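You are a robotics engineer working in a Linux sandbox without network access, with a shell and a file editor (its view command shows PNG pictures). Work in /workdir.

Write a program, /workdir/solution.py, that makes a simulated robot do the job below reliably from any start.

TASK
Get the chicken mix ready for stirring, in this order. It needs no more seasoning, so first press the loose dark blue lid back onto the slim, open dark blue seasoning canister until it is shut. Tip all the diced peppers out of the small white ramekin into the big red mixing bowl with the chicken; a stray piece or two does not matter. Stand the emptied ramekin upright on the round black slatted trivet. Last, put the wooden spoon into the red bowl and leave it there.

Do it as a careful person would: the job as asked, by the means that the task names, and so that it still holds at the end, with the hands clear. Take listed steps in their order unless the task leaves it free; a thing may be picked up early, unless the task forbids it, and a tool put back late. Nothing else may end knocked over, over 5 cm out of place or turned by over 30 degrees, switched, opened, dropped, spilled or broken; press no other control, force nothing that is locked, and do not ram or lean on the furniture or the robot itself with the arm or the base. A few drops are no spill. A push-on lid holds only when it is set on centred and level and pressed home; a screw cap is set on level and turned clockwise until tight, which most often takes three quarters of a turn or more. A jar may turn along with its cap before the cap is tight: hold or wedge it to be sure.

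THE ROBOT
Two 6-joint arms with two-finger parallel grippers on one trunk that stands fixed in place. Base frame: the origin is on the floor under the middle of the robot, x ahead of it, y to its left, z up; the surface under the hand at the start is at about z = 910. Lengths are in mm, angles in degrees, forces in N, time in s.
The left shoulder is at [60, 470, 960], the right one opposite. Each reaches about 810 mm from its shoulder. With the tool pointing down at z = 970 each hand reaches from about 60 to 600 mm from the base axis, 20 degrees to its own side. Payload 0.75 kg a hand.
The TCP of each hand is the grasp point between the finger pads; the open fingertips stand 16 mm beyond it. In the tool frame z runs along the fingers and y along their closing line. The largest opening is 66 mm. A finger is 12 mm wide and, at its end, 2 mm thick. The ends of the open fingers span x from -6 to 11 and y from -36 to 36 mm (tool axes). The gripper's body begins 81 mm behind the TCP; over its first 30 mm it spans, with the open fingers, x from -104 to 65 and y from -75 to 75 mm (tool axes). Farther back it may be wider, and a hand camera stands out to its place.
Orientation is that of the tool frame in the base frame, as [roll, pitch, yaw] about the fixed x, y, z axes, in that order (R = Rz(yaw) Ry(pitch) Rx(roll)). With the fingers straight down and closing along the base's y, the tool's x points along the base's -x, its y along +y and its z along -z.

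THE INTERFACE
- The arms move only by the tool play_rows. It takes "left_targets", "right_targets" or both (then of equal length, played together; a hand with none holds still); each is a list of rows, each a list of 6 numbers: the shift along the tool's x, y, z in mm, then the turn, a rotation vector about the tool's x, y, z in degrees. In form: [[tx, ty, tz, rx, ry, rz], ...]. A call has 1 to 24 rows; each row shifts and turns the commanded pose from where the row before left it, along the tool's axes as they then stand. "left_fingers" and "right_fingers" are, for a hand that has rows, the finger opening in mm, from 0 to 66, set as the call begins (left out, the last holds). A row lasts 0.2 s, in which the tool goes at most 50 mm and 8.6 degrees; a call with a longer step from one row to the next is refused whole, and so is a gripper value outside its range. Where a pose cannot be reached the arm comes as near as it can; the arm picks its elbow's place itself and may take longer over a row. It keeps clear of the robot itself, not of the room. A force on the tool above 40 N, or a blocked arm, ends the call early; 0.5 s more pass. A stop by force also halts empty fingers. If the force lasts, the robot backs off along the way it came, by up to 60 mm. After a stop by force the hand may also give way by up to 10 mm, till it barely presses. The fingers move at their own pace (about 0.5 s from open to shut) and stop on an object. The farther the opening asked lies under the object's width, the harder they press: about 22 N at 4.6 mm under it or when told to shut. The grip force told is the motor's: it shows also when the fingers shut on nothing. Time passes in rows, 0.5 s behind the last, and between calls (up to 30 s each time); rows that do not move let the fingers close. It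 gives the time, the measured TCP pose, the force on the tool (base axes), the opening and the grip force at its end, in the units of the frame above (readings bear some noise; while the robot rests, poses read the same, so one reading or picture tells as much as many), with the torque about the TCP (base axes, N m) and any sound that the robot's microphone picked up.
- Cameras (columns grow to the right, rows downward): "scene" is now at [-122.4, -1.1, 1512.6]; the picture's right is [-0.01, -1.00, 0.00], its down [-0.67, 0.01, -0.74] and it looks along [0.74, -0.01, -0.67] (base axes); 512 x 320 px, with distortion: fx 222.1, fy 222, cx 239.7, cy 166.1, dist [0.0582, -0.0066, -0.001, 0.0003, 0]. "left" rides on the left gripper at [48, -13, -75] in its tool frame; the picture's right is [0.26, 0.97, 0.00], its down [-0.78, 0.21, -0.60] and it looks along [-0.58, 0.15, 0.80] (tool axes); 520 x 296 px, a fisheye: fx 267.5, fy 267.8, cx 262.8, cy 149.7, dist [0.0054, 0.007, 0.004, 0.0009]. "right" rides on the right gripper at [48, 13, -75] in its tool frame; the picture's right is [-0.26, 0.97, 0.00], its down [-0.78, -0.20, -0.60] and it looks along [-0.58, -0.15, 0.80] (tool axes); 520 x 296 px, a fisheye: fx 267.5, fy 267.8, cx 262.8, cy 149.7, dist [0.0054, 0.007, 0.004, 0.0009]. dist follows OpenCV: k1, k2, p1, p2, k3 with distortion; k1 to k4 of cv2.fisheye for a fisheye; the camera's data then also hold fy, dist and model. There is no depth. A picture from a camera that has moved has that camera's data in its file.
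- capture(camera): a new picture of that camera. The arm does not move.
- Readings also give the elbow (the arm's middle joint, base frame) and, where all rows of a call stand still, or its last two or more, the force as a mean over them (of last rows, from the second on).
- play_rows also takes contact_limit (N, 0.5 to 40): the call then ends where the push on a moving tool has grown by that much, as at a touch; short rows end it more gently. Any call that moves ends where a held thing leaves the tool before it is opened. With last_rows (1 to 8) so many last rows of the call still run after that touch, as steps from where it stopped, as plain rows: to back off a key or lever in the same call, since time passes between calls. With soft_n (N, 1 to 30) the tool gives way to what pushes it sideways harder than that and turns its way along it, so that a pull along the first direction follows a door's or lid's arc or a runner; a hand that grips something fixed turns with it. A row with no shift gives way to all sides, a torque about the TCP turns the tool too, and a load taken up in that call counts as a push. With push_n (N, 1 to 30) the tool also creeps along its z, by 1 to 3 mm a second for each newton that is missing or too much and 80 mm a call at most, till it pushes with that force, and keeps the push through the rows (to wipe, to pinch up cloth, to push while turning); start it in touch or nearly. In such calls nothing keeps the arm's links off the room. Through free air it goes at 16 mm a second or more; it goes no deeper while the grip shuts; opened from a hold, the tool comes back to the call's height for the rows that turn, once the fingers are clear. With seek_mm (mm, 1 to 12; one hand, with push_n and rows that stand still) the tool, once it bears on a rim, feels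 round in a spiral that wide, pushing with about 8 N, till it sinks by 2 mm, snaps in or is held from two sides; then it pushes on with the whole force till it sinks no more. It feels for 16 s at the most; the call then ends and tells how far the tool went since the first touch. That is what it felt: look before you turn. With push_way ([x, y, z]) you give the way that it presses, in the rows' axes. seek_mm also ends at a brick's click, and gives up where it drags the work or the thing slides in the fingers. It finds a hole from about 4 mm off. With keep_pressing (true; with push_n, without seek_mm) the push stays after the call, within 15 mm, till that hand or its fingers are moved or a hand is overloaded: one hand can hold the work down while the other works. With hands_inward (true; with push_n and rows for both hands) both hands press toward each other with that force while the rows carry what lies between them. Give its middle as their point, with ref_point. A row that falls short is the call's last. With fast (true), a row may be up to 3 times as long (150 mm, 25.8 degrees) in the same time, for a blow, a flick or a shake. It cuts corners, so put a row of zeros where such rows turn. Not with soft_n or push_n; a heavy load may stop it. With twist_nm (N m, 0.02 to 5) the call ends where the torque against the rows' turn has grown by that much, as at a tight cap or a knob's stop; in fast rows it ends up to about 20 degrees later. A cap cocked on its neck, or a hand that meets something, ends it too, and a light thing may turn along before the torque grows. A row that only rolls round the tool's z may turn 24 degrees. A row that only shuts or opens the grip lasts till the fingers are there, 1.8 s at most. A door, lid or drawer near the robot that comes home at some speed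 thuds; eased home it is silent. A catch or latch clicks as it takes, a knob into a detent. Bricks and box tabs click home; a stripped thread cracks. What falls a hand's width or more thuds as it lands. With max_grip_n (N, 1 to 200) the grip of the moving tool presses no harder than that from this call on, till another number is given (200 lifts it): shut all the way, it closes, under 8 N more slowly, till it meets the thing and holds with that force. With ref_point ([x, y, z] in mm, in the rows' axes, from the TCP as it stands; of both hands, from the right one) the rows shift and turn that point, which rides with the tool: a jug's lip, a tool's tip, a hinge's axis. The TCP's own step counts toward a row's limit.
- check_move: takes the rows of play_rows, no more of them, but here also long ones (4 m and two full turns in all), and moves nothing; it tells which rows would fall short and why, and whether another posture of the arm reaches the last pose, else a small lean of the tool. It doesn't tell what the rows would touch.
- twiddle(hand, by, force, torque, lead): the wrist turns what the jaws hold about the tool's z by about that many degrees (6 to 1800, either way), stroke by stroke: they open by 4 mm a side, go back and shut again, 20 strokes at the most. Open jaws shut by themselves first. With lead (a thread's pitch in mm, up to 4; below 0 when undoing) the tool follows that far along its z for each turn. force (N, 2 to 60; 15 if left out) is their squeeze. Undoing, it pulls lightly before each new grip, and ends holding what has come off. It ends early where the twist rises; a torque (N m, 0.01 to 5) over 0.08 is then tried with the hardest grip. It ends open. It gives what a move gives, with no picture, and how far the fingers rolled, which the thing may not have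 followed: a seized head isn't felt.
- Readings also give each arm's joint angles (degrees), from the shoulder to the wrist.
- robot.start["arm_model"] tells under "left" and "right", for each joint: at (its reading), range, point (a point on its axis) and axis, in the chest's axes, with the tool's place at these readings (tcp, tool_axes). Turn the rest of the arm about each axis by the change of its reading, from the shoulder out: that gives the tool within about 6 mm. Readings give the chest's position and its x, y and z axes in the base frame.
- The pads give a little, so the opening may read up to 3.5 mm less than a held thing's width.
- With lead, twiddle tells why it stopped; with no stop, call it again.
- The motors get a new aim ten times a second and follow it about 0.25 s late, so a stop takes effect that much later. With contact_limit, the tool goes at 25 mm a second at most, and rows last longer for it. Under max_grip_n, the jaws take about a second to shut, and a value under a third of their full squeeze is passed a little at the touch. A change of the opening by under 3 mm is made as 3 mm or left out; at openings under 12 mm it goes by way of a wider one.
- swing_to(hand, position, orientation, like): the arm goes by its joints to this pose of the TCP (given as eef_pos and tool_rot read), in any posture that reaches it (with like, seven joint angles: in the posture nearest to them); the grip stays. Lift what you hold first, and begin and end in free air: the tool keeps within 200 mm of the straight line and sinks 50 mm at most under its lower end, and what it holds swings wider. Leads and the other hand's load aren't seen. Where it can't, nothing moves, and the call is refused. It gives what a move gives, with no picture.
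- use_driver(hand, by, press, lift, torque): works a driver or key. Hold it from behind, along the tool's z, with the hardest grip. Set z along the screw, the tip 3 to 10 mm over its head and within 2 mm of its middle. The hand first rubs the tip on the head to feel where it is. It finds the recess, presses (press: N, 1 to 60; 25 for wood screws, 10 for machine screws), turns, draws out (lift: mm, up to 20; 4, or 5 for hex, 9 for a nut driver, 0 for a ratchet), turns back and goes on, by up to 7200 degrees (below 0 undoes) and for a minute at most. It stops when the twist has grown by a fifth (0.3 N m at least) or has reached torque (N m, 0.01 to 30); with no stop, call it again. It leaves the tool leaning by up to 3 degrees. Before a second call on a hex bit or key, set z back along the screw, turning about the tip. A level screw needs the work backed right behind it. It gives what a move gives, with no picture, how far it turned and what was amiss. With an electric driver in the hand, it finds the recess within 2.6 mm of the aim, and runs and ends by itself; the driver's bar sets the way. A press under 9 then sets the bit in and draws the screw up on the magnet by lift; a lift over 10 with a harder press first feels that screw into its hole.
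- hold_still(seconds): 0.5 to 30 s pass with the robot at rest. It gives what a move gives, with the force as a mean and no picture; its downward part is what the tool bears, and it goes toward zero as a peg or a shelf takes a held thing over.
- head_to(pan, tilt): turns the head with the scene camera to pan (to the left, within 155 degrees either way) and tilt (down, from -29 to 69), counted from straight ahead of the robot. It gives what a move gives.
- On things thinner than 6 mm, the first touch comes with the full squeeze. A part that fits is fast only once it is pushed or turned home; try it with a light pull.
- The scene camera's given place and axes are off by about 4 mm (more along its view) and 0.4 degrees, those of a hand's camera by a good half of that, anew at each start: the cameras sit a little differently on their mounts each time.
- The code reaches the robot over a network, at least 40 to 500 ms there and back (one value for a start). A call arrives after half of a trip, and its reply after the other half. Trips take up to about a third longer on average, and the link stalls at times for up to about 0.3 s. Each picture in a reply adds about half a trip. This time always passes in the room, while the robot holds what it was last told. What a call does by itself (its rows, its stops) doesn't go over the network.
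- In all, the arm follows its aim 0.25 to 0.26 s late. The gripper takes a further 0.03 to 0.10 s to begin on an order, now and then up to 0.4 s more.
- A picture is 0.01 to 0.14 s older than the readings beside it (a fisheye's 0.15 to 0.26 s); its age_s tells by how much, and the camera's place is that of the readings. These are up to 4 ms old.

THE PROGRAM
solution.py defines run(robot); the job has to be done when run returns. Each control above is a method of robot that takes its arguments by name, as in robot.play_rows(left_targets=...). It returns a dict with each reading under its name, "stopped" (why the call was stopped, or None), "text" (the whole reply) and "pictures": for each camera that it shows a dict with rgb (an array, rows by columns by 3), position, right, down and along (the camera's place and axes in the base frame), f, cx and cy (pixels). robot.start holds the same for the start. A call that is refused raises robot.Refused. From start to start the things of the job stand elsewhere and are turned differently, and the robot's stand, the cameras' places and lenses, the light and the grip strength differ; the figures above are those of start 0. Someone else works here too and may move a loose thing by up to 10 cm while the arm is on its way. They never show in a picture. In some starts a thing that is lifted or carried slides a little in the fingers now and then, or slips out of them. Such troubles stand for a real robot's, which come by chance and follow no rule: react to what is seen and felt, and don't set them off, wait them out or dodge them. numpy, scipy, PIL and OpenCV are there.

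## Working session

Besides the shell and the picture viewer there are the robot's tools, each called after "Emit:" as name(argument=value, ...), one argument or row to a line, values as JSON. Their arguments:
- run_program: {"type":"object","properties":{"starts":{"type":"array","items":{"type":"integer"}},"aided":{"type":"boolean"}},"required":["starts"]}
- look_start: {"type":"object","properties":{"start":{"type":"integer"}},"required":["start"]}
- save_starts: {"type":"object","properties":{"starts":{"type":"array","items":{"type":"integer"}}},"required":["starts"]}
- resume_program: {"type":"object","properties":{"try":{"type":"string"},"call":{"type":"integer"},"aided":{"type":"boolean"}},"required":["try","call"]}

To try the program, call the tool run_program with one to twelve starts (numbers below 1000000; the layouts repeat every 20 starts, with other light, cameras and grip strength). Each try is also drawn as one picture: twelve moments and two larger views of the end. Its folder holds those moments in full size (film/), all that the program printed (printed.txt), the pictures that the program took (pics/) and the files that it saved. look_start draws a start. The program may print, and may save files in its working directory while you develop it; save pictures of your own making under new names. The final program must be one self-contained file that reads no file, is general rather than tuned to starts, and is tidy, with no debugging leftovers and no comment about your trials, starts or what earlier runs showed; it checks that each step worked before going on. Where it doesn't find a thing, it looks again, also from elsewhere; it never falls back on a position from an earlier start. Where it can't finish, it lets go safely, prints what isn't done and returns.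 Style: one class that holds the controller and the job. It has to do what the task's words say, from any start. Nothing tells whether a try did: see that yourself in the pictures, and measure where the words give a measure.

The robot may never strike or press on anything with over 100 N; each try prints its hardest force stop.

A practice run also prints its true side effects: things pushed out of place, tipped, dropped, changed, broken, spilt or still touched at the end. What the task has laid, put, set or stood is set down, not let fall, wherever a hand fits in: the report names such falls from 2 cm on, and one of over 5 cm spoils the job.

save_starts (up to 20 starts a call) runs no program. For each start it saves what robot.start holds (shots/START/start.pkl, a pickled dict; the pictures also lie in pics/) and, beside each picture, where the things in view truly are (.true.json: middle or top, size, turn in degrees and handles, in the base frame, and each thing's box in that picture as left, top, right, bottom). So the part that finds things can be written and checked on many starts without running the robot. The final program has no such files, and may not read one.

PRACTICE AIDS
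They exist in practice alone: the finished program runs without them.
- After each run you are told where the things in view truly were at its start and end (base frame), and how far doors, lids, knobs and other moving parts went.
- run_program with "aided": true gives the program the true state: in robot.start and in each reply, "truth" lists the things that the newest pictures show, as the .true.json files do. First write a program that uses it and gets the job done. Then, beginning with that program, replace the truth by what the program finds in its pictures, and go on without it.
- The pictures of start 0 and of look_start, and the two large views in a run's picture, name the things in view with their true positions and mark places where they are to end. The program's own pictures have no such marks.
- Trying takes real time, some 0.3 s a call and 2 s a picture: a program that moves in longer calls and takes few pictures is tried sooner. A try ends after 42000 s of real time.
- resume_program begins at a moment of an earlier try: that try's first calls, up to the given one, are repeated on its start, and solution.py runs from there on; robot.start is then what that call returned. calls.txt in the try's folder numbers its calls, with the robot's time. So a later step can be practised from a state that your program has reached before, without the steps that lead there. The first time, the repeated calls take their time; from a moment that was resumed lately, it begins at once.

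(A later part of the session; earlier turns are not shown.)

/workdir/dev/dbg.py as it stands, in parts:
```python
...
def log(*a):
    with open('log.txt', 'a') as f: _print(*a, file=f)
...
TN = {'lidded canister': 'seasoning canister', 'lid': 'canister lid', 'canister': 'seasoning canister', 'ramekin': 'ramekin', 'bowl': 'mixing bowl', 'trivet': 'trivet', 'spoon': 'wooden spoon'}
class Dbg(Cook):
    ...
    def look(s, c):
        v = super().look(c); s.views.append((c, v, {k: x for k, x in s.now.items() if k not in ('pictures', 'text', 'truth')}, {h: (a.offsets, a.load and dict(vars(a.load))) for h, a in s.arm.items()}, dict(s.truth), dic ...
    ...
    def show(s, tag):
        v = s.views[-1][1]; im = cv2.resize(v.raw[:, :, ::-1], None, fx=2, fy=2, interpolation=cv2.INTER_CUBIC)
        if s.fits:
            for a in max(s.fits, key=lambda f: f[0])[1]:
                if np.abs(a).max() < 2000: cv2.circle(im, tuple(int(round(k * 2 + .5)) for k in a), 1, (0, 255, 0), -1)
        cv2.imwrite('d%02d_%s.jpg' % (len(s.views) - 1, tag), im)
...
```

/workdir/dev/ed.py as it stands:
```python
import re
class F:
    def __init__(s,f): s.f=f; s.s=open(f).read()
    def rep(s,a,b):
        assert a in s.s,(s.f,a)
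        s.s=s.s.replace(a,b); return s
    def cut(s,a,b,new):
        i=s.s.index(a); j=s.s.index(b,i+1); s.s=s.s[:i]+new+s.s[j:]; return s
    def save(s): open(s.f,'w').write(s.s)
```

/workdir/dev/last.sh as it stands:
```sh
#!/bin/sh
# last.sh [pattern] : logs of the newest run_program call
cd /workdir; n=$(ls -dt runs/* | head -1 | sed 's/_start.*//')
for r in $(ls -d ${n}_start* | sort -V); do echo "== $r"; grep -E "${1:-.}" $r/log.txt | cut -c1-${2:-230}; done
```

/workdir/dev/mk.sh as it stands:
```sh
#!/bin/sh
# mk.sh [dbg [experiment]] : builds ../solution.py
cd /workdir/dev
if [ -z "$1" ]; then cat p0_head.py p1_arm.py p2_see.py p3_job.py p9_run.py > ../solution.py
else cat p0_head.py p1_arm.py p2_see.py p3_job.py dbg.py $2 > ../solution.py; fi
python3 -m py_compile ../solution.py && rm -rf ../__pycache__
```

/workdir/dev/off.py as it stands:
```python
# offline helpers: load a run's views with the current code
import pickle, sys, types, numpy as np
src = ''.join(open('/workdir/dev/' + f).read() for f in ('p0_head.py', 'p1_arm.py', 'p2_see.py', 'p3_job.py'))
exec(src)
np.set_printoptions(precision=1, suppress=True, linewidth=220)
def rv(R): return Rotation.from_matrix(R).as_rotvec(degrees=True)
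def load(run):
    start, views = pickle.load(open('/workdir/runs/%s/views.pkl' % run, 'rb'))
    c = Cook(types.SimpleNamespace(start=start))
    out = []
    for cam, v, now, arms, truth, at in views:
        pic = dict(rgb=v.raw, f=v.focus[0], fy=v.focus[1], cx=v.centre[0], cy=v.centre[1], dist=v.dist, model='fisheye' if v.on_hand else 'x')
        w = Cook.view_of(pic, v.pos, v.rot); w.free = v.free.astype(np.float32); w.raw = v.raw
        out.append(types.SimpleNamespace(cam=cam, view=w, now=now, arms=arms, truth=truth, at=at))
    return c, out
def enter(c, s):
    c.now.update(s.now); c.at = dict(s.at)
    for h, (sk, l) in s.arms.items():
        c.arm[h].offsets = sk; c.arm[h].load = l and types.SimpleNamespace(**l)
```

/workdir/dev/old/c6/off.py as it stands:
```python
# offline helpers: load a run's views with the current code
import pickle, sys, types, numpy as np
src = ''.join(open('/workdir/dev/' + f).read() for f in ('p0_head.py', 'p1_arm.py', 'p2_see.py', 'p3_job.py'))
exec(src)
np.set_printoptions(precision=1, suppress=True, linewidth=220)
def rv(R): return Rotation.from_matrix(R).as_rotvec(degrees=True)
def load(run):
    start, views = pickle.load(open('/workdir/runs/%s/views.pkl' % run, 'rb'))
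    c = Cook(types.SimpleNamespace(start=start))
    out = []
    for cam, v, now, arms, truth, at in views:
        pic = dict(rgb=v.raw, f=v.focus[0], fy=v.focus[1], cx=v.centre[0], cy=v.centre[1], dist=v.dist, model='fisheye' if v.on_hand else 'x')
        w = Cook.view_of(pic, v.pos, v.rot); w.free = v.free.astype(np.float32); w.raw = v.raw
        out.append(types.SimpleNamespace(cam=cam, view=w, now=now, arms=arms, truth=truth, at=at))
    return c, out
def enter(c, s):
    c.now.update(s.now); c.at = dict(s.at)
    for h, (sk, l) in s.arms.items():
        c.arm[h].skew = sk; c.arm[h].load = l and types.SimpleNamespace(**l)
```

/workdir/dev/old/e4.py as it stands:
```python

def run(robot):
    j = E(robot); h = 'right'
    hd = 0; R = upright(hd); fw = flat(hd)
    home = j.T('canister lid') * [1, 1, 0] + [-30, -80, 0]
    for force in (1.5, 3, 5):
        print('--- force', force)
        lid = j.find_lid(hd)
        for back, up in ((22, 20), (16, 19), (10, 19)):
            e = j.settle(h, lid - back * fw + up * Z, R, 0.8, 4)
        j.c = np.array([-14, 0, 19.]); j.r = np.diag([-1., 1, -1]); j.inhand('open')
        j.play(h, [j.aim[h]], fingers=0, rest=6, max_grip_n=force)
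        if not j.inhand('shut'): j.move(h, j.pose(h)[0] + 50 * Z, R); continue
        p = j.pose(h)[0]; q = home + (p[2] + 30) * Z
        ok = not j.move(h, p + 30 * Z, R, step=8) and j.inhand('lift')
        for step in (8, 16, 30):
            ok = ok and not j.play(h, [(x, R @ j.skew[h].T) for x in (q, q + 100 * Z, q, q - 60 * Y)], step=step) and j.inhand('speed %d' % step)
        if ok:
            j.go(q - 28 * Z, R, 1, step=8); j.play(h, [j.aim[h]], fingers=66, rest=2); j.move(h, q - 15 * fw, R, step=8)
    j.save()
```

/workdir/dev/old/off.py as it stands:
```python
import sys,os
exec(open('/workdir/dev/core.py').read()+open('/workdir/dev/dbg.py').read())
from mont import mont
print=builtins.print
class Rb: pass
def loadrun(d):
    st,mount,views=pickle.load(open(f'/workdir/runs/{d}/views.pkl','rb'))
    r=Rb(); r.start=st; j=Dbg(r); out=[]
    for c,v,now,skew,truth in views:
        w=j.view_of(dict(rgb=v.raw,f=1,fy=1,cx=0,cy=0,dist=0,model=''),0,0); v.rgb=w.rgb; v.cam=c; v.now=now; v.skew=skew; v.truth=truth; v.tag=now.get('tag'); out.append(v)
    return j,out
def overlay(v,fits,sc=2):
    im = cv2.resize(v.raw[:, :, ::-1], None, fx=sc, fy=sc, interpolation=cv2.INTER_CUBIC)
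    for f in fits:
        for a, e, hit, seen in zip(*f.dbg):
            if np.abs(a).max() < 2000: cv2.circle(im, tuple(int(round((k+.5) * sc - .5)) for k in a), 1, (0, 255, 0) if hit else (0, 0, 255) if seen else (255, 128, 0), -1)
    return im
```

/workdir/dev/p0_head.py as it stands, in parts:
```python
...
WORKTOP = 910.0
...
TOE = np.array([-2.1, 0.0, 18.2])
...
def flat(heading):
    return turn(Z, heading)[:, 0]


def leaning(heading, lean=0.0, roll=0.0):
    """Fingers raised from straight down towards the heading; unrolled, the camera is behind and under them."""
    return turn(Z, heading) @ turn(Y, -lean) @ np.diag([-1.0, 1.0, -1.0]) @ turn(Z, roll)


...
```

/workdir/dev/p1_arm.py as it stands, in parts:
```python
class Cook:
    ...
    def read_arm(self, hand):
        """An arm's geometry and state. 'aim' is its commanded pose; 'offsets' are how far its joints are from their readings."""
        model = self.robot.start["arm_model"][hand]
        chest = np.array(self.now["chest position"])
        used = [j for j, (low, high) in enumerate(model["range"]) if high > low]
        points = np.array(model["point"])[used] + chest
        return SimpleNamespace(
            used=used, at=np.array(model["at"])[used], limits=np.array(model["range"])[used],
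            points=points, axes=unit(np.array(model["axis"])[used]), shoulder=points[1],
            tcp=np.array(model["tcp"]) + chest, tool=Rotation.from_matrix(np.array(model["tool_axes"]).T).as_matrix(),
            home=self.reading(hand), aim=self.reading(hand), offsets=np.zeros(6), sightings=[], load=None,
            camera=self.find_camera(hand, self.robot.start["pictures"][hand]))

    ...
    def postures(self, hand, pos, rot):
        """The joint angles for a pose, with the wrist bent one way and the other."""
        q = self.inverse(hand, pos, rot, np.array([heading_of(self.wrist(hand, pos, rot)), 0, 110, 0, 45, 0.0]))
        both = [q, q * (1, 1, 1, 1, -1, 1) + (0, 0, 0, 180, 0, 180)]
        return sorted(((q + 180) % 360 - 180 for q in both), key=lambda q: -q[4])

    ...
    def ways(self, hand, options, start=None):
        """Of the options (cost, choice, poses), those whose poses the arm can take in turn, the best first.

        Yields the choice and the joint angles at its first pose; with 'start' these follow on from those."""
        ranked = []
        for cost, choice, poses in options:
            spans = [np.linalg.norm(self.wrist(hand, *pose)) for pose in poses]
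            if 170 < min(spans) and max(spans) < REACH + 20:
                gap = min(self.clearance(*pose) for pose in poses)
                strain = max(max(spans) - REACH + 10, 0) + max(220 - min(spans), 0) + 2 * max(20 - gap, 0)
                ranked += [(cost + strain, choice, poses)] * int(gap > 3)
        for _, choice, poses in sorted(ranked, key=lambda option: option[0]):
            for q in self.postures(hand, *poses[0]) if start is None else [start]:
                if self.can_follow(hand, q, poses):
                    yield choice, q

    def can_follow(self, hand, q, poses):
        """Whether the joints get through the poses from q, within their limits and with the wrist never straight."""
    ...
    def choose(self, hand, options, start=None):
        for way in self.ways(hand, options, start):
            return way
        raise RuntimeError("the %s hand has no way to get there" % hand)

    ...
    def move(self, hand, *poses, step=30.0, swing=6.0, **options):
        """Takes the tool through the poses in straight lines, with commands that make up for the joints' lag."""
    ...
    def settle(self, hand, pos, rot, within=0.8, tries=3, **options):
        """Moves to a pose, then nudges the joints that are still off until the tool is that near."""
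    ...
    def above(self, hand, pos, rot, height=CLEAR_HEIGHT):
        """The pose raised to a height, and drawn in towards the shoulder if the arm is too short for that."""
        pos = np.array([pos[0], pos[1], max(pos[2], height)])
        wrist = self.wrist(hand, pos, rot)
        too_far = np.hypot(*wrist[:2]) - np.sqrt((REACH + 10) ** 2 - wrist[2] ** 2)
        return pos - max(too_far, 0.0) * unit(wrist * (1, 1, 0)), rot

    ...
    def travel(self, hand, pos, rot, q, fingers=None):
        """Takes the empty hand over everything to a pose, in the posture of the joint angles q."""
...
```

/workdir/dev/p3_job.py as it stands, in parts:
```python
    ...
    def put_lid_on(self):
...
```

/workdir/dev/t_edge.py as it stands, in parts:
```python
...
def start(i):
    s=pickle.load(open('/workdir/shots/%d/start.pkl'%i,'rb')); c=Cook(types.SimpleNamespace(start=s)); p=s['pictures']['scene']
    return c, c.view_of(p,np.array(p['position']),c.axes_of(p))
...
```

View /workdir/dev/m.png

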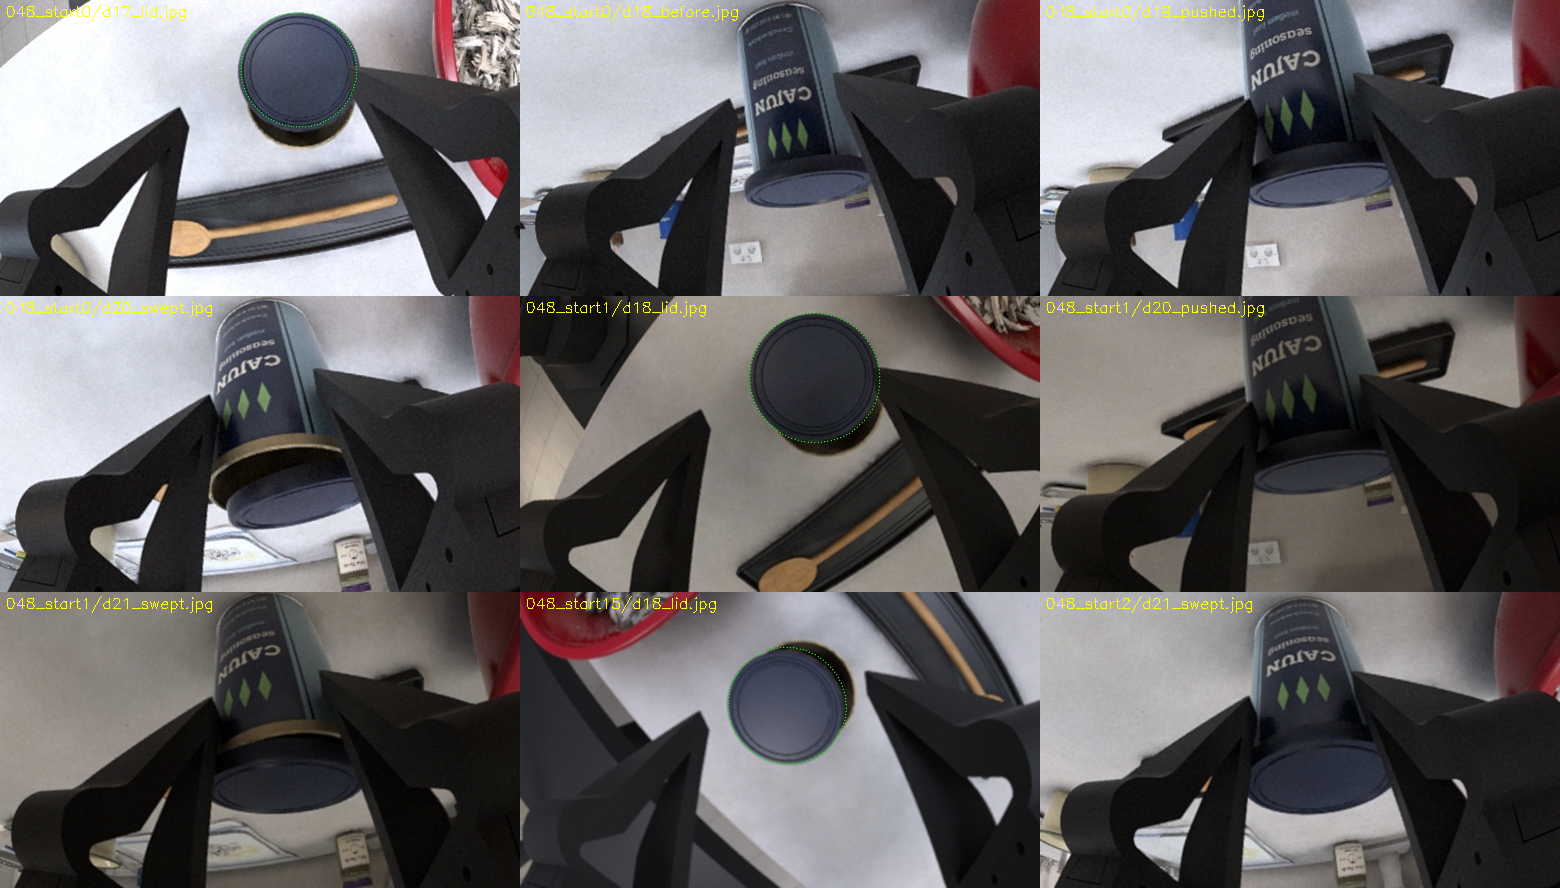

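```bash
cd /workdir/dev; for s in 0 5 15 17; do echo == $s; sed -n '/grip 46/,$p' ../runs/048_start$s/log.txt | grep "choose\|travel\|survey" | cut -c1-190; done; tail -3 ../runs/048_start17/calls.txt | cut -c1-400; python3 - <<'EOF'
exec(open('off.py').read())
c,V=load('048_start17')
print(c.arm['right'].limits, c.arm['right'].at)
EOF
grep -n "pushed\|swept\|before\|centred\|landed" ../runs/046_start*/log.txt | cut -c1-200
```

```text
== 0
 travel      c52 t=80 pos [ 299.7 -469.4 1157.9] lead [0.5 3.4 9.5] F [ 0.8 -1.2 -9.8] w 65.8 g 0.1 q [  0 -19  91   0 109   0]
survey c54 lidded canister [ 386.2 -286.8] [-13.8  -6.8]
 choose 0 [ 23.  19.  61.  10. 120.  26.]
 travel      c56 t=84 pos [ 400.3 -297.3 1088.8] lead [-2.4  2.7 13.3] F [24.9  9.  10.2] w 65.8 g 0.1 q [ 23  19  61   9 120  26]
 choose  [ 58. -17. 118. -40.  68.  80.]
 travel      c60 t=90 pos [ 323.6 -269.3 1052.4] lead [-2.   4.1  3.1] F [3.9 5.9 6.2] w 39.8 g 0.1 q [ 58 -17 118 -40  68  80]
 choose -30 [ 18.  16.  66.  17. 113.  52.]
 travel      c72 t=109 pos [ 412.4 -300.4 1087.4] lead [-2.5  1.5 15.8] F [22.9  7.1  9. ] w 65.8 g 0.0 q [ 18  16  66  17 113  52]
 choose  [28. -2. 93. -0. 74. -0.]
 travel      c78 t=116 pos [ 412.5 -283.2 1064. ] lead [-0.4  6.2 15.7] F [16.3  7.   6.3] w 0.0 g 17.7 q [28 -2 93  0 74  0]
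== 5
 travel      c52 t=74 pos [ 301.6 -470.  1158.6] lead [-8.4 15.6  9.9] F [ 1.7 -0.6 -8.7] w 65.8 g 0.1 q [  0 -19  90   0 109   0]
survey c54 lidded canister [ 402.4 -235.1] [ 2.4 -5.1]
 choose -30 [ 23.  19.  61.  19. 112.  58.]
 travel      c56 t=77 pos [ 411.3 -255.5 1087.6] lead [-12.2   6.9  22.8] F [21.5  7.2  8.1] w 65.8 g 0.1 q [ 23  20  60  19 113  58]
 choose  [ 57. -16. 116. -38.  62.  70.]
 travel      c62 t=83 pos [ 333.8 -239.8 1061.6] lead [-11.4  -3.3  -3.1] F [ 6.9 10.4  3.9] w 39.9 g 0.1 q [ 58 -16 115 -38  62  70]
 choose -30 [ 22.  22.  57.  19. 114.  57.]
 travel      c72 t=100 pos [ 426.1 -261.7 1084.3] lead [-10.9   5.1  26.8] F [21.8  8.6  9. ] w 65.8 g 0.1 q [ 22  22  57  19 114  57]
 choose  [33.  2. 87.  0. 76. -0.]
 travel      c76 t=104 pos [ 414.5 -242.1 1068.8] lead [-11.8   7.9  15.9] F [14.1  7.5  5.3] w 0.0 g 20.4 q [33  2 87  0 76  0]
== 15
 travel      c51 t=68 pos [ 300.  -469.9 1158.4] lead [-4.8 15.6  9.4] F [ 1.4  0.1 -7.8] w 65.9 g 0.0 q [  0 -19  91   0 109   0]
survey c53 lidded canister [ 521.2 -185. ] [21.2 -5. ]
 choose -120 [ 28.  20.  59.  12.  82. 148.]
 travel      c55 t=72 pos [ 501.6 -194.5 1088.4] lead [-14.5  11.4  28.4] F [21.9 11.1 10.2] w 65.9 g 0.0 q [ 28  21  59  12  82 148]
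== 17
 travel      c53 t=66 pos [ 300.3 -470.1 1157.5] lead [-1.3 -7.   6.4] F [ 3.   0.5 -6.6] w 66.0 g 0.1 q [  0 -19  91   0 109   0]
survey c55 lidded canister [ 452.2 -339.4] [ 2.2 -9.4]
 choose -30 [  9.  25.  52.  16. 119.  45.]
 line 1173, in travel
    super().travel(hand, *a, **k); s.st(hand, ' travel')
  File "solution.py", line 345, in travel
53 65.8 s play_rows
54 65.8 s capture
55 66.0 s capture
[[-175.  175.]
 [-104.   70.]
 [   2.  178.]
 [-175.  175.]
 [-105.  126.]
 [-175.  175.]] [  0.  -19.2  90.7  -0.1 108.9  -0.2]
../runs/046_start0/log.txt:33:landed lid [384.0, -278.0, 1021.0] tilt 11 yaw -82.0 canister [400.0, -280.0, 965.0] tilt 0 yaw -90.0
../runs/046_start0/log.txt:40:before lid [384.0, -278.0, 1021.0] tilt 11 yaw -82.0 canister [400.0, -280.0, 965.0] tilt 0 yaw -90.0
../runs/046_start0/log.txt:41:pushed lid [405.0, -277.0, 1020.0] tilt 0 yaw -76.0 canister [405.0, -277.0, 965.0] tilt 0 yaw -90.0
../runs/046_start0/log.txt:42:swept lid [410.0, -277.0, 1021.0] tilt 2 yaw -76.0 canister [408.0, -277.0, 966.0] tilt 2 yaw -90.0
../runs/046_start0/log.txt:44:centred lid [406.0, -277.0, 1020.0] tilt 0 yaw -75.0 canister [406.0, -277.0, 965.0] tilt 0 yaw -90.0
../runs/046_start1/log.txt:33:landed lid [385.0, -278.0, 1022.0] tilt 11 yaw -84.0 canister [400.0, -280.0, 965.0] tilt 0 yaw -90.0
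../runs/046_start1/log.txt:40:before lid [385.0, -278.0, 1022.0] tilt 11 yaw -84.0 canister [400.0, -280.0, 965.0] tilt 0 yaw -90.0
../runs/046_start1/log.txt:41:pushed lid [417.0, -280.0, 1020.0] tilt 0 yaw -91.0 canister [416.0, -280.0, 965.0] tilt 0 yaw -90.0
../runs/046_start1/log.txt:42:swept lid [421.0, -279.0, 1020.0] tilt 2 yaw -90.0 canister [419.0, -279.0, 966.0] tilt 2 yaw -90.0
../runs/046_start1/log.txt:44:centred lid [418.0, -279.0, 1020.0] tilt 0 yaw -92.0 canister [417.0, -279.0, 965.0] tilt 0 yaw -90.0
../runs/046_start5/log.txt:34:landed lid [384.0, -230.0, 1021.0] tilt 11 yaw -74.0 canister [400.0, -230.0, 965.0] tilt 0 yaw -90.0
../runs/046_start5/log.txt:41:before lid [384.0, -230.0, 1021.0] tilt 11 yaw -74.0 canister [400.0, -230.0, 965.0] tilt 0 yaw -90.0
../runs/046_start5/log.txt:42:pushed lid [402.0, -230.0, 1020.0] tilt 0 yaw -75.0 canister [402.0, -230.0, 965.0] tilt 0 yaw -90.0
../runs/046_start5/log.txt:43:swept lid [406.0, -229.0, 1020.0] tilt 1 yaw -74.0 canister [405.0, -229.0, 966.0] tilt 1 yaw -90.0
../runs/046_start5/log.txt:45:centred lid [404.0, -229.0, 1020.0] tilt 0 yaw -74.0 canister [403.0, -230.0, 965.0] tilt 0 yaw -90.0
```

```bash
cd /workdir/dev; export PYTHONPATH=.; cat > /tmp/e.py <<'EOF'
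from ed import *
f = F('p1_arm.py')
f.rep('''            for q in self.postures(hand, *poses[0]) if start is None else [start]:
                if self.can_follow(hand, q, poses):''', '''            approach = [self.above(hand, *poses[0])] if start is None else []
            for q in self.postures(hand, *poses[0]) if start is None else [start]:
                if self.can_follow(hand, q, approach + poses):''')
f.save()
EOF
python3 /tmp/e.py
cat > e9.py <<'EOF'
VAR = [dict(lean=20, depth=13, jaws=40, slope=0.0), dict(lean=12, depth=13, jaws=40, slope=0.0), dict(lean=30, depth=13, jaws=40, slope=0.0), dict(lean=20, depth=13, jaws=26, slope=0.0)]
class E(Dbg):
    def run(s):
        k = int(abs(s.robot.start['pictures']['scene']['f']) * 1000) % len(VAR); v = VAR[k]
        s.put_lid_on(); hand = 'right'; log('VAR', v)
        can = s.at['canister'] * (1, 1, 0) + WORKTOP * Z
        reach = np.sqrt(34.7 ** 2 - (v['jaws'] / 2) ** 2)
        def at(off, up=0):
            rot = leaning(s.landing, v['lean'])
            return can + (113.5 - v['depth'] + up - v['slope'] * (off + 15)) * Z + (off - reach + (v['depth'] - 5) * np.tan(np.radians(v['lean'] - 19.7))) * flat(s.landing) - rot @ TOE, rot
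        _, q = s.choose(hand, [(0, None, [at(-32, 40), at(-32), at(5)])])
        s.travel(hand, *at(-32, 40), q, fingers=v['jaws'])
        s.settle(hand, *at(-30), 1.2, 2, step=10)
        out = []; c0 = np.array(s.truth[TN['canister']]['centre'])
        def m(tag):
            s.look(hand); s.show(tag); l, c = (s.truth[TN[n]] for n in ('lid', 'canister'))
            d = np.array(l['centre']) - c['centre']; e = np.array(c['centre']) - c0
            out.append('%s: %d,%d,%d t%d c%d,%d%s' % (tag, *d, l['tilt'], *e[:2], ' T%d' % c['tilt'] if c['tilt'] else ''))
        m('start')
        for off in (-8, -4, 0, 4, 8):
            s.move(hand, at(off), step=2); m('%d' % off)
        s.move(hand, at(-15), step=3); m('back')
        log('PUSH', ' | '.join(out))
EXP = E
EOF
./mk.sh dbg e9.py
```

```text
(no output)
```

Emit:
run_program(
  starts=[0,1,3,4,5,14,15,16],
  aided=true,
)

```text
start 0: the program ran to its end; ended at 99 s after 67 calls; force stops 0; side effects: none; picture: runs/049_start0/film.png
truly, at the start (base frame, mm): seasoning canister middle [400.0, -280.0, 965.0], turned -90.0 degrees; ramekin middle [360.0, 190.0, 939.0], turned -90.0 degrees; mixing bowl middle [400.0, -50.0, 966.0], turned -90.0 degrees; trivet middle [340.0, 360.0, 919.0], turned -90.0 degrees; wooden spoon middle [537.0, -345.0, 922.0], turned -89.0 degrees; canister lid middle [340.0, -380.0, 914.0], turned -90.0 degrees; spoon rest middle [537.0, -335.0, 917.0], turned -89.0 degrees; top worktop unit drawer middle [458.0, 370.0, 780.0], slid to 0.0 (shut 0.0, open 475.0)
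truly, at the end (base frame, mm): seasoning canister middle [403.0, -281.0, 965.0], turned -90.0 degrees; ramekin middle [360.0, 190.0, 939.0], turned -90.0 degrees; mixing bowl middle [400.0, -50.0, 966.0], turned -90.0 degrees; trivet middle [340.0, 360.0, 919.0], turned -90.0 degrees; wooden spoon middle [537.0, -345.0, 922.0], turned -89.0 degrees; canister lid middle [403.0, -281.0, 1020.0], turned -80.0 degrees; spoon rest middle [537.0, -335.0, 917.0], turned -89.0 degrees; top worktop unit drawer middle [458.0, 370.0, 780.0], slid to 0.0 (shut 0.0, open 475.0)
truly, parts that move: top worktop unit drawer slides from 0 (shut) to 475 (open) mm: 0 at the start, 0 to 0 on the way, 0 at the end; right pan cupboard door turns from 0 (shut) to 108 (open) degrees: 0 at the start, 0 to 0 on the way, 0 at the end; left pan cupboard door turns from 0 (shut) to 108 (open) degrees: 0 at the start, 0 to 0 on the way, 0 at the end

start 1: the program ran to its end; ended at 111 s after 71 calls; force stops 0; side effects: none; picture: runs/049_start1/film.png
truly, at the start (base frame, mm): seasoning canister middle [400.0, -280.0, 965.0], turned -90.0 degrees; ramekin middle [360.0, 190.0, 939.0], turned -90.0 degrees; mixing bowl middle [400.0, -50.0, 966.0], turned -90.0 degrees; trivet middle [340.0, 360.0, 919.0], turned -90.0 degrees; wooden spoon middle [537.0, -345.0, 922.0], turned -89.0 degrees; canister lid middle [340.0, -380.0, 914.0], turned -90.0 degrees; spoon rest middle [537.0, -335.0, 917.0], turned -89.0 degrees; top worktop unit drawer middle [458.0, 370.0, 780.0], slid to 0.0 (shut 0.0, open 475.0); chip bowl middle [580.0, -750.0, 953.0], turned -90.0 degrees
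truly, at the end (base frame, mm): seasoning canister middle [402.0, -279.0, 965.0], turned -90.0 degrees; ramekin middle [360.0, 190.0, 939.0], turned -90.0 degrees; mixing bowl middle [400.0, -50.0, 966.0], turned -90.0 degrees; trivet middle [340.0, 360.0, 919.0], turned -90.0 degrees; wooden spoon middle [537.0, -345.0, 922.0], turned -89.0 degrees; canister lid middle [402.0, -279.0, 1020.0], turned -88.0 degrees; spoon rest middle [537.0, -335.0, 917.0], turned -89.0 degrees; top worktop unit drawer middle [458.0, 370.0, 780.0], slid to 0.0 (shut 0.0, open 475.0)
truly, parts that move: top worktop unit drawer slides from 0 (shut) to 475 (open) mm: 0 at the start, 0 to 0 on the way, 0 at the end; right pan cupboard door turns from 0 (shut) to 108 (open) degrees: 0 at the start, 0 to 0 on the way, 0 at the end; left pan cupboard door turns from 0 (shut) to 108 (open) degrees: 0 at the start, 0 to 0 on the way, 0 at the end

start 3: the program ran to its end; ended at 88 s after 72 calls; force stops 0; side effects: none; picture: runs/049_start3/film.png
truly, at the start (base frame, mm): seasoning canister middle [400.0, -280.0, 965.0], turned -90.0 degrees; ramekin middle [360.0, 190.0, 939.0], turned -90.0 degrees; mixing bowl middle [400.0, -50.0, 966.0], turned -90.0 degrees; trivet middle [340.0, 360.0, 919.0], turned -90.0 degrees; wooden spoon middle [537.0, -345.0, 922.0], turned -89.0 degrees; canister lid middle [340.0, -380.0, 914.0], turned -90.0 degrees; spoon rest middle [537.0, -335.0, 917.0], turned -89.0 degrees; top worktop unit drawer middle [458.0, 370.0, 780.0], slid to 0.0 (shut 0.0, open 475.0)
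truly, at the end (base frame, mm): seasoning canister middle [401.0, -280.0, 965.0], turned -90.0 degrees; ramekin middle [360.0, 190.0, 939.0], turned -90.0 degrees; mixing bowl middle [400.0, -50.0, 966.0], turned -90.0 degrees; trivet middle [340.0, 360.0, 919.0], turned -90.0 degrees; wooden spoon middle [537.0, -345.0, 922.0], turned -89.0 degrees; canister lid middle [401.0, -280.0, 1020.0], turned -85.0 degrees; spoon rest middle [537.0, -335.0, 917.0], turned -89.0 degrees; top worktop unit drawer middle [458.0, 370.0, 780.0], slid to 0.0 (shut 0.0, open 475.0)
truly, parts that move: top worktop unit drawer slides from 0 (shut) to 475 (open) mm: 0 at the start, 0 to 0 on the way, 0 at the end; right pan cupboard door turns from 0 (shut) to 108 (open) degrees: 0 at the start, 0 to 0 on the way, 0 at the end; left pan cupboard door turns from 0 (shut) to 108 (open) degrees: 0 at the start, 0 to 0 on the way, 0 at the end

start 4: the program ran to its end; ended at 98 s after 68 calls; force stops 0; side effects: none; picture: runs/049_start4/film.png
truly, at the start (base frame, mm): seasoning canister middle [400.0, -280.0, 965.0], turned -90.0 degrees; ramekin middle [360.0, 190.0, 939.0], turned -90.0 degrees; mixing bowl middle [400.0, -50.0, 966.0], turned -90.0 degrees; trivet middle [340.0, 360.0, 919.0], turned -90.0 degrees; wooden spoon middle [537.0, -345.0, 922.0], turned -89.0 degrees; canister lid middle [340.0, -380.0, 914.0], turned -90.0 degrees; spoon rest middle [537.0, -335.0, 917.0], turned -89.0 degrees; top worktop unit drawer middle [458.0, 370.0, 780.0], slid to 0.0 (shut 0.0, open 475.0)
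truly, at the end (base frame, mm): seasoning canister middle [402.0, -281.0, 965.0], turned -90.0 degrees; ramekin middle [360.0, 190.0, 939.0], turned -90.0 degrees; mixing bowl middle [400.0, -50.0, 966.0], turned -90.0 degrees; trivet middle [340.0, 360.0, 919.0], turned -90.0 degrees; wooden spoon middle [537.0, -345.0, 922.0], turned -89.0 degrees; canister lid middle [402.0, -281.0, 1020.0], turned -76.0 degrees; spoon rest middle [537.0, -335.0, 917.0], turned -89.0 degrees; top worktop unit drawer middle [458.0, 370.0, 780.0], slid to 0.0 (shut 0.0, open 475.0)
truly, parts that move: top worktop unit drawer slides from 0 (shut) to 475 (open) mm: 0 at the start, 0 to 0 on the way, 0 at the end; right pan cupboard door turns from 0 (shut) to 108 (open) degrees: 0 at the start, 0 to 0 on the way, 0 at the end; left pan cupboard door turns from 0 (shut) to 108 (open) degrees: 0 at the start, 0 to 0 on the way, 0 at the end

start 5: the program ran to its end; ended at 90 s after 68 calls; force stops 0; side effects: none; picture: runs/049_start5/film.png
truly, at the start (base frame, mm): seasoning canister middle [400.0, -230.0, 965.0], turned -90.0 degrees; ramekin middle [360.0, 240.0, 939.0], turned -90.0 degrees; mixing bowl middle [400.0, 0.0, 966.0], turned -90.0 degrees; trivet middle [340.0, 410.0, 919.0], turned -90.0 degrees; wooden spoon middle [537.0, -295.0, 922.0], turned -89.0 degrees; canister lid middle [340.0, -330.0, 914.0], turned -90.0 degrees; spoon rest middle [537.0, -285.0, 917.0], turned -89.0 degrees; top worktop unit drawer middle [458.0, 420.0, 780.0], slid to 0.0 (shut 0.0, open 475.0); chip bowl middle [580.0, -700.0, 953.0], turned -90.0 degrees
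truly, at the end (base frame, mm): seasoning canister middle [409.0, -228.0, 965.0], turned -89.0 degrees; ramekin middle [360.0, 240.0, 939.0], turned -90.0 degrees; mixing bowl middle [400.0, 0.0, 966.0], turned -90.0 degrees; trivet middle [340.0, 410.0, 919.0], turned -90.0 degrees; wooden spoon middle [537.0, -295.0, 922.0], turned -89.0 degrees; canister lid middle [409.0, -228.0, 1020.0], turned -74.0 degrees; spoon rest middle [537.0, -285.0, 917.0], turned -89.0 degrees; top worktop unit drawer middle [458.0, 420.0, 780.0], slid to 0.0 (shut 0.0, open 475.0)
truly, parts that move: top worktop unit drawer slides from 0 (shut) to 475 (open) mm: 0 at the start, 0 to 0 on the way, 0 at the end; right pan cupboard door turns from 0 (shut) to 108 (open) degrees: 0 at the start, 0 to 0 on the way, 0 at the end; left pan cupboard door turns from 0 (shut) to 108 (open) degrees: 0 at the start, 0 to 0 on the way, 0 at the end

start 14: the program ran to its end; ended at 78 s after 68 calls; force stops 0; side effects: none; picture: runs/049_start14/film.png
truly, at the start (base frame, mm): seasoning canister middle [400.0, -330.0, 965.0], turned -90.0 degrees; ramekin middle [360.0, 140.0, 939.0], turned -90.0 degrees; mixing bowl middle [400.0, -100.0, 966.0], turned -90.0 degrees; trivet middle [340.0, 310.0, 919.0], turned -90.0 degrees; wooden spoon middle [537.0, -395.0, 922.0], turned -89.0 degrees; canister lid middle [340.0, -430.0, 914.0], turned -90.0 degrees; spoon rest middle [537.0, -385.0, 917.0], turned -89.0 degrees; top worktop unit drawer middle [458.0, 320.0, 780.0], slid to 0.0 (shut 0.0, open 475.0)
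truly, at the end (base frame, mm): seasoning canister middle [405.0, -337.0, 965.0], turned -79.0 degrees; ramekin middle [360.0, 140.0, 939.0], turned -90.0 degrees; mixing bowl middle [400.0, -100.0, 966.0], turned -90.0 degrees; trivet middle [340.0, 310.0, 919.0], turned -90.0 degrees; wooden spoon middle [537.0, -395.0, 922.0], turned -89.0 degrees; canister lid middle [407.0, -343.0, 1022.0], turned -83.0 degrees; spoon rest middle [537.0, -385.0, 917.0], turned -89.0 degrees; top worktop unit drawer middle [458.0, 320.0, 780.0], slid to 0.0 (shut 0.0, open 475.0)
truly, parts that move: top worktop unit drawer slides from 0 (shut) to 475 (open) mm: 0 at the start, 0 to 0 on the way, 0 at the end; right pan cupboard door turns from 0 (shut) to 108 (open) degrees: 0 at the start, 0 to 0 on the way, 0 at the end; left pan cupboard door turns from 0 (shut) to 108 (open) degrees: 0 at the start, 0 to 0 on the way, 0 at the end

start 15: the program ran to its end; ended at 81 s after 64 calls; force stops 0; side effects: none; picture: runs/049_start15/film.png
truly, at the start (base frame, mm): seasoning canister middle [500.0, -180.0, 965.0], turned -90.0 degrees; ramekin middle [460.0, 290.0, 939.0], turned -90.0 degrees; mixing bowl middle [500.0, 50.0, 966.0], turned -90.0 degrees; trivet middle [440.0, 460.0, 919.0], turned -90.0 degrees; wooden spoon middle [637.0, -245.0, 922.0], turned -89.0 degrees; canister lid middle [440.0, -280.0, 914.0], turned -90.0 degrees
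truly, at the end (base frame, mm): seasoning canister middle [505.0, -179.0, 965.0], turned -87.0 degrees; ramekin middle [460.0, 290.0, 939.0], turned -90.0 degrees; mixing bowl middle [500.0, 50.0, 966.0], turned -90.0 degrees; trivet middle [440.0, 460.0, 919.0], turned -90.0 degrees; wooden spoon middle [637.0, -245.0, 922.0], turned -89.0 degrees; canister lid middle [499.0, -179.0, 1022.0], turned -74.0 degrees; spoon rest middle [637.0, -235.0, 917.0], turned -89.0 degrees
truly, parts that move: right pan cupboard door turns from 0 (shut) to 108 (open) degrees: 0 at the start, 0 to 0 on the way, 0 at the end

start 16: the program ran to its end; ended at 80 s after 68 calls; force stops 0; side effects: none; picture: runs/049_start16/film.png
truly, at the start (base frame, mm): seasoning canister middle [450.0, -280.0, 965.0], turned -90.0 degrees; ramekin middle [410.0, 190.0, 939.0], turned -90.0 degrees; mixing bowl middle [450.0, -50.0, 966.0], turned -90.0 degrees; trivet middle [390.0, 360.0, 919.0], turned -90.0 degrees; wooden spoon middle [587.0, -345.0, 922.0], turned -89.0 degrees; canister lid middle [390.0, -380.0, 914.0], turned -90.0 degrees; spoon rest middle [587.0, -335.0, 917.0], turned -89.0 degrees; top worktop unit drawer middle [508.0, 370.0, 780.0], slid to 0.0 (shut 0.0, open 475.0)
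truly, at the end (base frame, mm): seasoning canister middle [455.0, -278.0, 965.0], turned -88.0 degrees; ramekin middle [410.0, 190.0, 939.0], turned -90.0 degrees; mixing bowl middle [450.0, -50.0, 966.0], turned -90.0 degrees; trivet middle [390.0, 360.0, 919.0], turned -90.0 degrees; wooden spoon middle [587.0, -345.0, 922.0], turned -89.0 degrees; canister lid middle [451.0, -279.0, 1022.0], turned -75.0 degrees; spoon rest middle [587.0, -335.0, 917.0], turned -89.0 degrees; top worktop unit drawer middle [508.0, 370.0, 780.0], slid to 0.0 (shut 0.0, open 475.0)
truly, parts that move: top worktop unit drawer slides from 0 (shut) to 475 (open) mm: 0 at the start, 0 to 0 on the way, 0 at the end; right pan cupboard door turns from 0 (shut) to 108 (open) degrees: 0 at the start, 0 to 0 on the way, 0 at the end; left pan cupboard door turns from 0 (shut) to 108 (open) degrees: 0 at the start, 0 to 0 on the way, 0 at the end
```

```bash
cd /workdir/dev; ./last.sh 'VAR|PUSH|Error' 260 | sed "s/'//g"
```

```text
== runs/049_start0
VAR {lean: 20, depth: 13, jaws: 40, slope: 0.0}
PUSH start: -11,1,57 t10 c0,0 | -8: -8,1,57 t8 c0,0 | -4: 0,0,55 t0 c0,0 | 0: 1,-1,57 t4 c1,0 T1 | 4: 2,0,56 t4 c3,-1 T2 | 8: 2,0,57 t3 c5,-2 T2 | back: 0,0,55 t0 c3,-1
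== runs/049_start1
VAR {lean: 20, depth: 13, jaws: 40, slope: 0.0}
PUSH start: -13,2,57 t10 c0,0 | -8: -12,3,56 t10 c0,0 | -4: -7,2,57 t8 c0,0 | 0: -4,1,57 t7 c1,0 | 4: 0,0,55 t0 c1,0 | 8: 2,1,55 t1 c3,0 T2 | back: 0,0,55 t0 c2,1
== runs/049_start3
VAR {lean: 20, depth: 13, jaws: 40, slope: 0.0}
PUSH start: -12,2,57 t9 c0,0 | -8: -6,1,57 t8 c0,0 | -4: 0,1,55 t0 c1,0 | 0: 0,1,55 t0 c1,0 | 4: 2,0,55 t2 c3,0 T2 | 8: 4,-1,55 t4 c5,0 T4 | back: 0,0,55 t0 c1,0
== runs/049_start4
VAR {lean: 20, depth: 13, jaws: 40, slope: 0.0}
PUSH start: -11,1,57 t10 c0,0 | -8: -6,0,58 t10 c0,0 | -4: 1,4,61 t15 c0,0 | 0: 0,-1,57 t5 c2,-1 T1 | 4: 2,-1,55 t2 c4,-2 T2 | 8: 4,-2,55 t4 c5,-3 T4 | back: 0,0,55 t0 c2,-1
== runs/049_start5
VAR {lean: 20, depth: 13, jaws: 40, slope: 0.0}
PUSH start: -13,0,57 t10 c0,0 | -8: -9,2,58 t11 c0,0 | -4: -5,3,59 t12 c1,0 | 0: -4,3,59 t12 c3,1 | 4: -3,3,59 t11 c6,1 | 8: 0,0,55 t0 c9,2 | back: 0,0,55 t0 c9,2
== runs/049_start14
VAR {lean: 20, depth: 13, jaws: 40, slope: 0.0}
PUSH start: -11,2,57 t9 c0,0 | -8: -6,3,57 t8 c0,0 | -4: 2,2,56 t5 c0,0 | 0: -2,-5,57 t7 c4,-5 | 4: 2,-6,57 t7 c4,-6 | 8: 3,-6,56 t8 c7,-7 T2 | back: 2,-6,57 t7 c5,-7
== runs/049_start15
VAR {lean: 20, depth: 13, jaws: 40, slope: 0.0}
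PUSH start: -14,0,57 t10 c0,0 | -8: -13,1,57 t11 c0,0 | -4: -8,1,58 t12 c0,0 | 0: -4,1,60 t14 c0,0 | 4: -4,1,64 t20 c2,0 | 8: -3,0,63 t20 c5,1 | back: -6,0,57 t7 c5,1
== runs/049_start16
VAR {lean: 20, depth: 13, jaws: 40, slope: 0.0}
PUSH start: -16,0,56 t11 c0,0 | -8: -12,2,57 t11 c0,0 | -4: -10,2,59 t13 c0,0 | 0: -5,2,61 t16 c0,0 | 4: -3,2,62 t16 c2,0 | 8: -2,1,61 t15 c5,2 | back: -4,-1,57 t7 c5,2
```

```bash
cd /workdir/dev; ls old old/*/ e*.py | tr '\n' ' '; for d in old/c6; do sed -n '/def set_lid/,/def pinch/p' $d/p3_job.py; done; cat e4.py e6.py 2>/dev/null | head -120
```

```text
e1.py e2.py e3.py e4.py e5.py e6.py e7.py e8.py e9.py ed.py  old: base.py c6 c7 common.py core.py dbg.py e1.py e2.py e3.py e4.py e5.py e6.py e7.py e8.py k1.py k2.py k3.py m0.png m1.png m2.png m3.png m4.png off.py p0_chord.py p3_chord.py p3_farhook.py t1.py t2.py t3.py t4.py t5.py t6.py t7.py t8.py v1.py v2.py v3.py  old/c6/: dbg.py off.py p0_head.py p1_arm.py p2_see.py p3_job.py p9_run.py plot.py  old/c7/: dbg.py p0_head.py p1_arm.py p2_see.py p3_job.py p9_run.py plot.py     def set_lid(self, hand):
        """Lays the lid on the canister's rim, short of the middle so that the lower finger stays outside the wall."""
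        load = self.arm[hand].load

        def at(back, up):
            rot = self.edgewise(hand, 0.0, heading, 5.0)[1]
            rot = turn(np.degrees(np.cross(rot @ load.rot[:, 2], Z))) @ rot
            short = 35.0 + back - flat(heading) @ rot @ (load.pos - TIP)
            return self.at["canister"] + (110 + up) * Z - short * flat(heading) - rot @ load.pos, rot

        def sight_canister(search):
            view = self.check_load(hand)
            pos, rot = self.pose(hand)
            self.hide(view, pos + (load.pos + np.vstack([rings(0, 35), rings(-7, 35)]) @ load.rot.T) @ rot.T)
            return self.sight(hand, "canister", search, view)

        pos, rot = self.pose(hand)
        self.move(hand, (pos + 12 * Z, rot), (pos + 40 * X + 22 * Z, rot), step=10)
        self.check_load(hand)
        options = []
        for heading in range(-40, 41, 10):
            options.append((0.2 * abs(heading), heading, [at(20, 55), at(0, 7), at(30, 7)]))
        heading, _ = self.choose(hand, options, self.joints(hand))
        self.move(hand, (pos + 55 * X + 140 * Z, rot), at(20, 55))
        if sight_canister(130) > 12:
            self.move(hand, at(20, 55))
            sight_canister(40)
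        self.settle(hand, *at(0, 32), 1.5, 1)
        sight_canister(0)
        self.settle(hand, *at(0, 7), 1.0, 2, step=5)
        self.check_load(hand)
        self.short = self.at["canister"] - at(0, 7)[0] - at(0, 7)[1] @ load.pos
        self.arm[hand].load = None
        self.grip(hand, 24)
        self.look(hand); self.show('open'); log('open', self.short, self.tt('lid'), self.tt('canister'))
        self.move(hand, at(35, 7), step=6)
        self.look(hand); self.show('landed'); log('landed', self.tt('lid'), self.tt('canister'))

    def centre_lid(self):
        """Pushes the canister into the notch between the open fingers, then rights them until they have the lid there too."""
        self.clear_hands()
        self.survey("lidded canister")
        hand = self.hand_for("canister")

        def at(ahead, up, lean):
            rot = leaning(heading, lean)
            return self.at["canister"] + (113.5 + up) * Z + ahead * flat(heading) - rot @ TOE, rot

        options = []
        for heading in range(-40, 41, 10):
            options.append((0.2 * abs(heading), heading, [at(-20, 55, 20), at(-40, -21, 42), at(0, -21, 42), at(0, -21, 18)]))
        heading, q = self.choose(hand, options)
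        short = self.short @ flat(heading) + 2
        self.arm[hand].skew = np.eye(3)
        self.travel(hand, *at(-20, 55, 20), q, fingers=66)
        self.sight(hand, "lidded canister", 130, least=0.4, level=False)
        self.settle(hand, *at(-30, 18, 35), 1.5, 1)
        self.sight(hand, "lidded canister", 30, least=0.4, level=False)
        self.settle(hand, *at(-40, -21, 42), 1.5, 1, fingers=40, step=10)
        self.look(hand); self.show('before'); log('before', self.tt('lid'), self.tt('canister'))
        self.move(hand, at(short - 21, -21, 42), step=3)
        self.look(hand); self.show('pushed'); log('pushed', self.tt('lid'), self.tt('canister'))
        self.move(hand, at(short - 19, -21, 18), step=3, swing=2)
        self.look(hand); self.show('swept'); log('swept', self.tt('lid'), self.tt('canister'))
        self.move(hand, at(short - 40, -19, 18), step=3)
        self.move(hand, at(short - 40, 20, 18), at(short, 30, 18), fingers=66)
        self.at["lidded canister"] = self.at["canister"] + (short + 5) * flat(heading)
        self.sight(hand, "lidded canister", 30, least=0.4, level=False)
        log('centred', self.tt('lid'), self.tt('canister'))
        self.press_lid(hand, heading)

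    def press_lid(self, hand, heading):
        def at(up):
            rot = leaning(heading, 18.0)
            return self.at["canister"] + (113.5 + up) * Z - rot @ TIP, rot

        self.settle(hand, *at(10), 1.2, 2, fingers=0, rest=2)
        self.move(hand, at(-1), step=3)
        for force in (10, 16, 21, 25, 29):
            self.press(hand, *at(-1), *np.linspace(force - 5, force, 5))
            if "snap" in self.now["text"] or np.linalg.norm(self.now[hand + "_ft_force"]) > 32:
                break
        snapped = "snap" in self.now["text"]
        self.move(hand, at(22), step=5)
        if not snapped:
            raise RuntimeError("the lid has not snapped home")

    # ---------------------------------------------------------------- the ramekin
    # It is pinched by its wall, with the hand's camera looking into it, and is tipped by rolling the hand over.

    @staticmethod
    def pinch(foot, heading, side, up=0.0):
class EXP(Dbg):
    def sight(s, *a, **k): return Cook.sight(s, *a, **k)
    def save(s): pass
    def run(s):
        s.survey('spoon', 'bowl', 'canister'); h = 'right'
        s.take_spoon(h); p, rot = s.pose(h); last = None
        for k in range(9):
            s.move(h, *[(p + (8 + d / 4) * Z + d * flat(60), turn(Z, d / 5) @ rot) for d in (15, -25) * 6 + (0,)], step=40)
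            s.check_load(h); l = s.arm[h].load
            ax = l.rot[:, 0]; at = l.pos - ax * l.pos[0] / ax[0]
            log('RES', at, 'head', l.pos, 'w', s.now[h + '_width'], s.tt('spoon'), s.pose(h)[0])
        s.put_back(h)
class E(Dbg):
    def run(s):
        h='right'; s.edge=220
        pos, rot = s.edgewise(h, np.array([190,-200,1000.]), 0, 15)
        s.travel(h, pos, rot, s.postures(h,pos,rot)[0], fingers=24); p0,r0=s.arm[h].aim; seen=set()
        for x,y in ((160,-300),(200,-300),(160,-260),(200,-260),(200,-220),(160,-220),(200,-180),(160,-180),(200,-100)):
            out=[]
            for hd in (0,-20):
              for pitch in (10,18):
                p,r=s.edgewise(h,np.array([x,y,950.]),hd,pitch)
                rows=[np.r_[r0.T@(p-p0),r0.T@turn_between(r0,r)].tolist()]+[np.r_[r.T@(-5*Z),0,0,0].tolist()]*18
                t=s.robot.check_move(right_targets=rows)['text']
                import re
                m=re.search(r'[Rr]ows? (\d+)',t)
                out.append('hd%d p%d: %s'%(hd,pitch,m and 955-5*int(m.group(1))))
                if len(seen)<3 : seen.add(t); log(t[:500])
            log(x,y,out)
EXP = E
```

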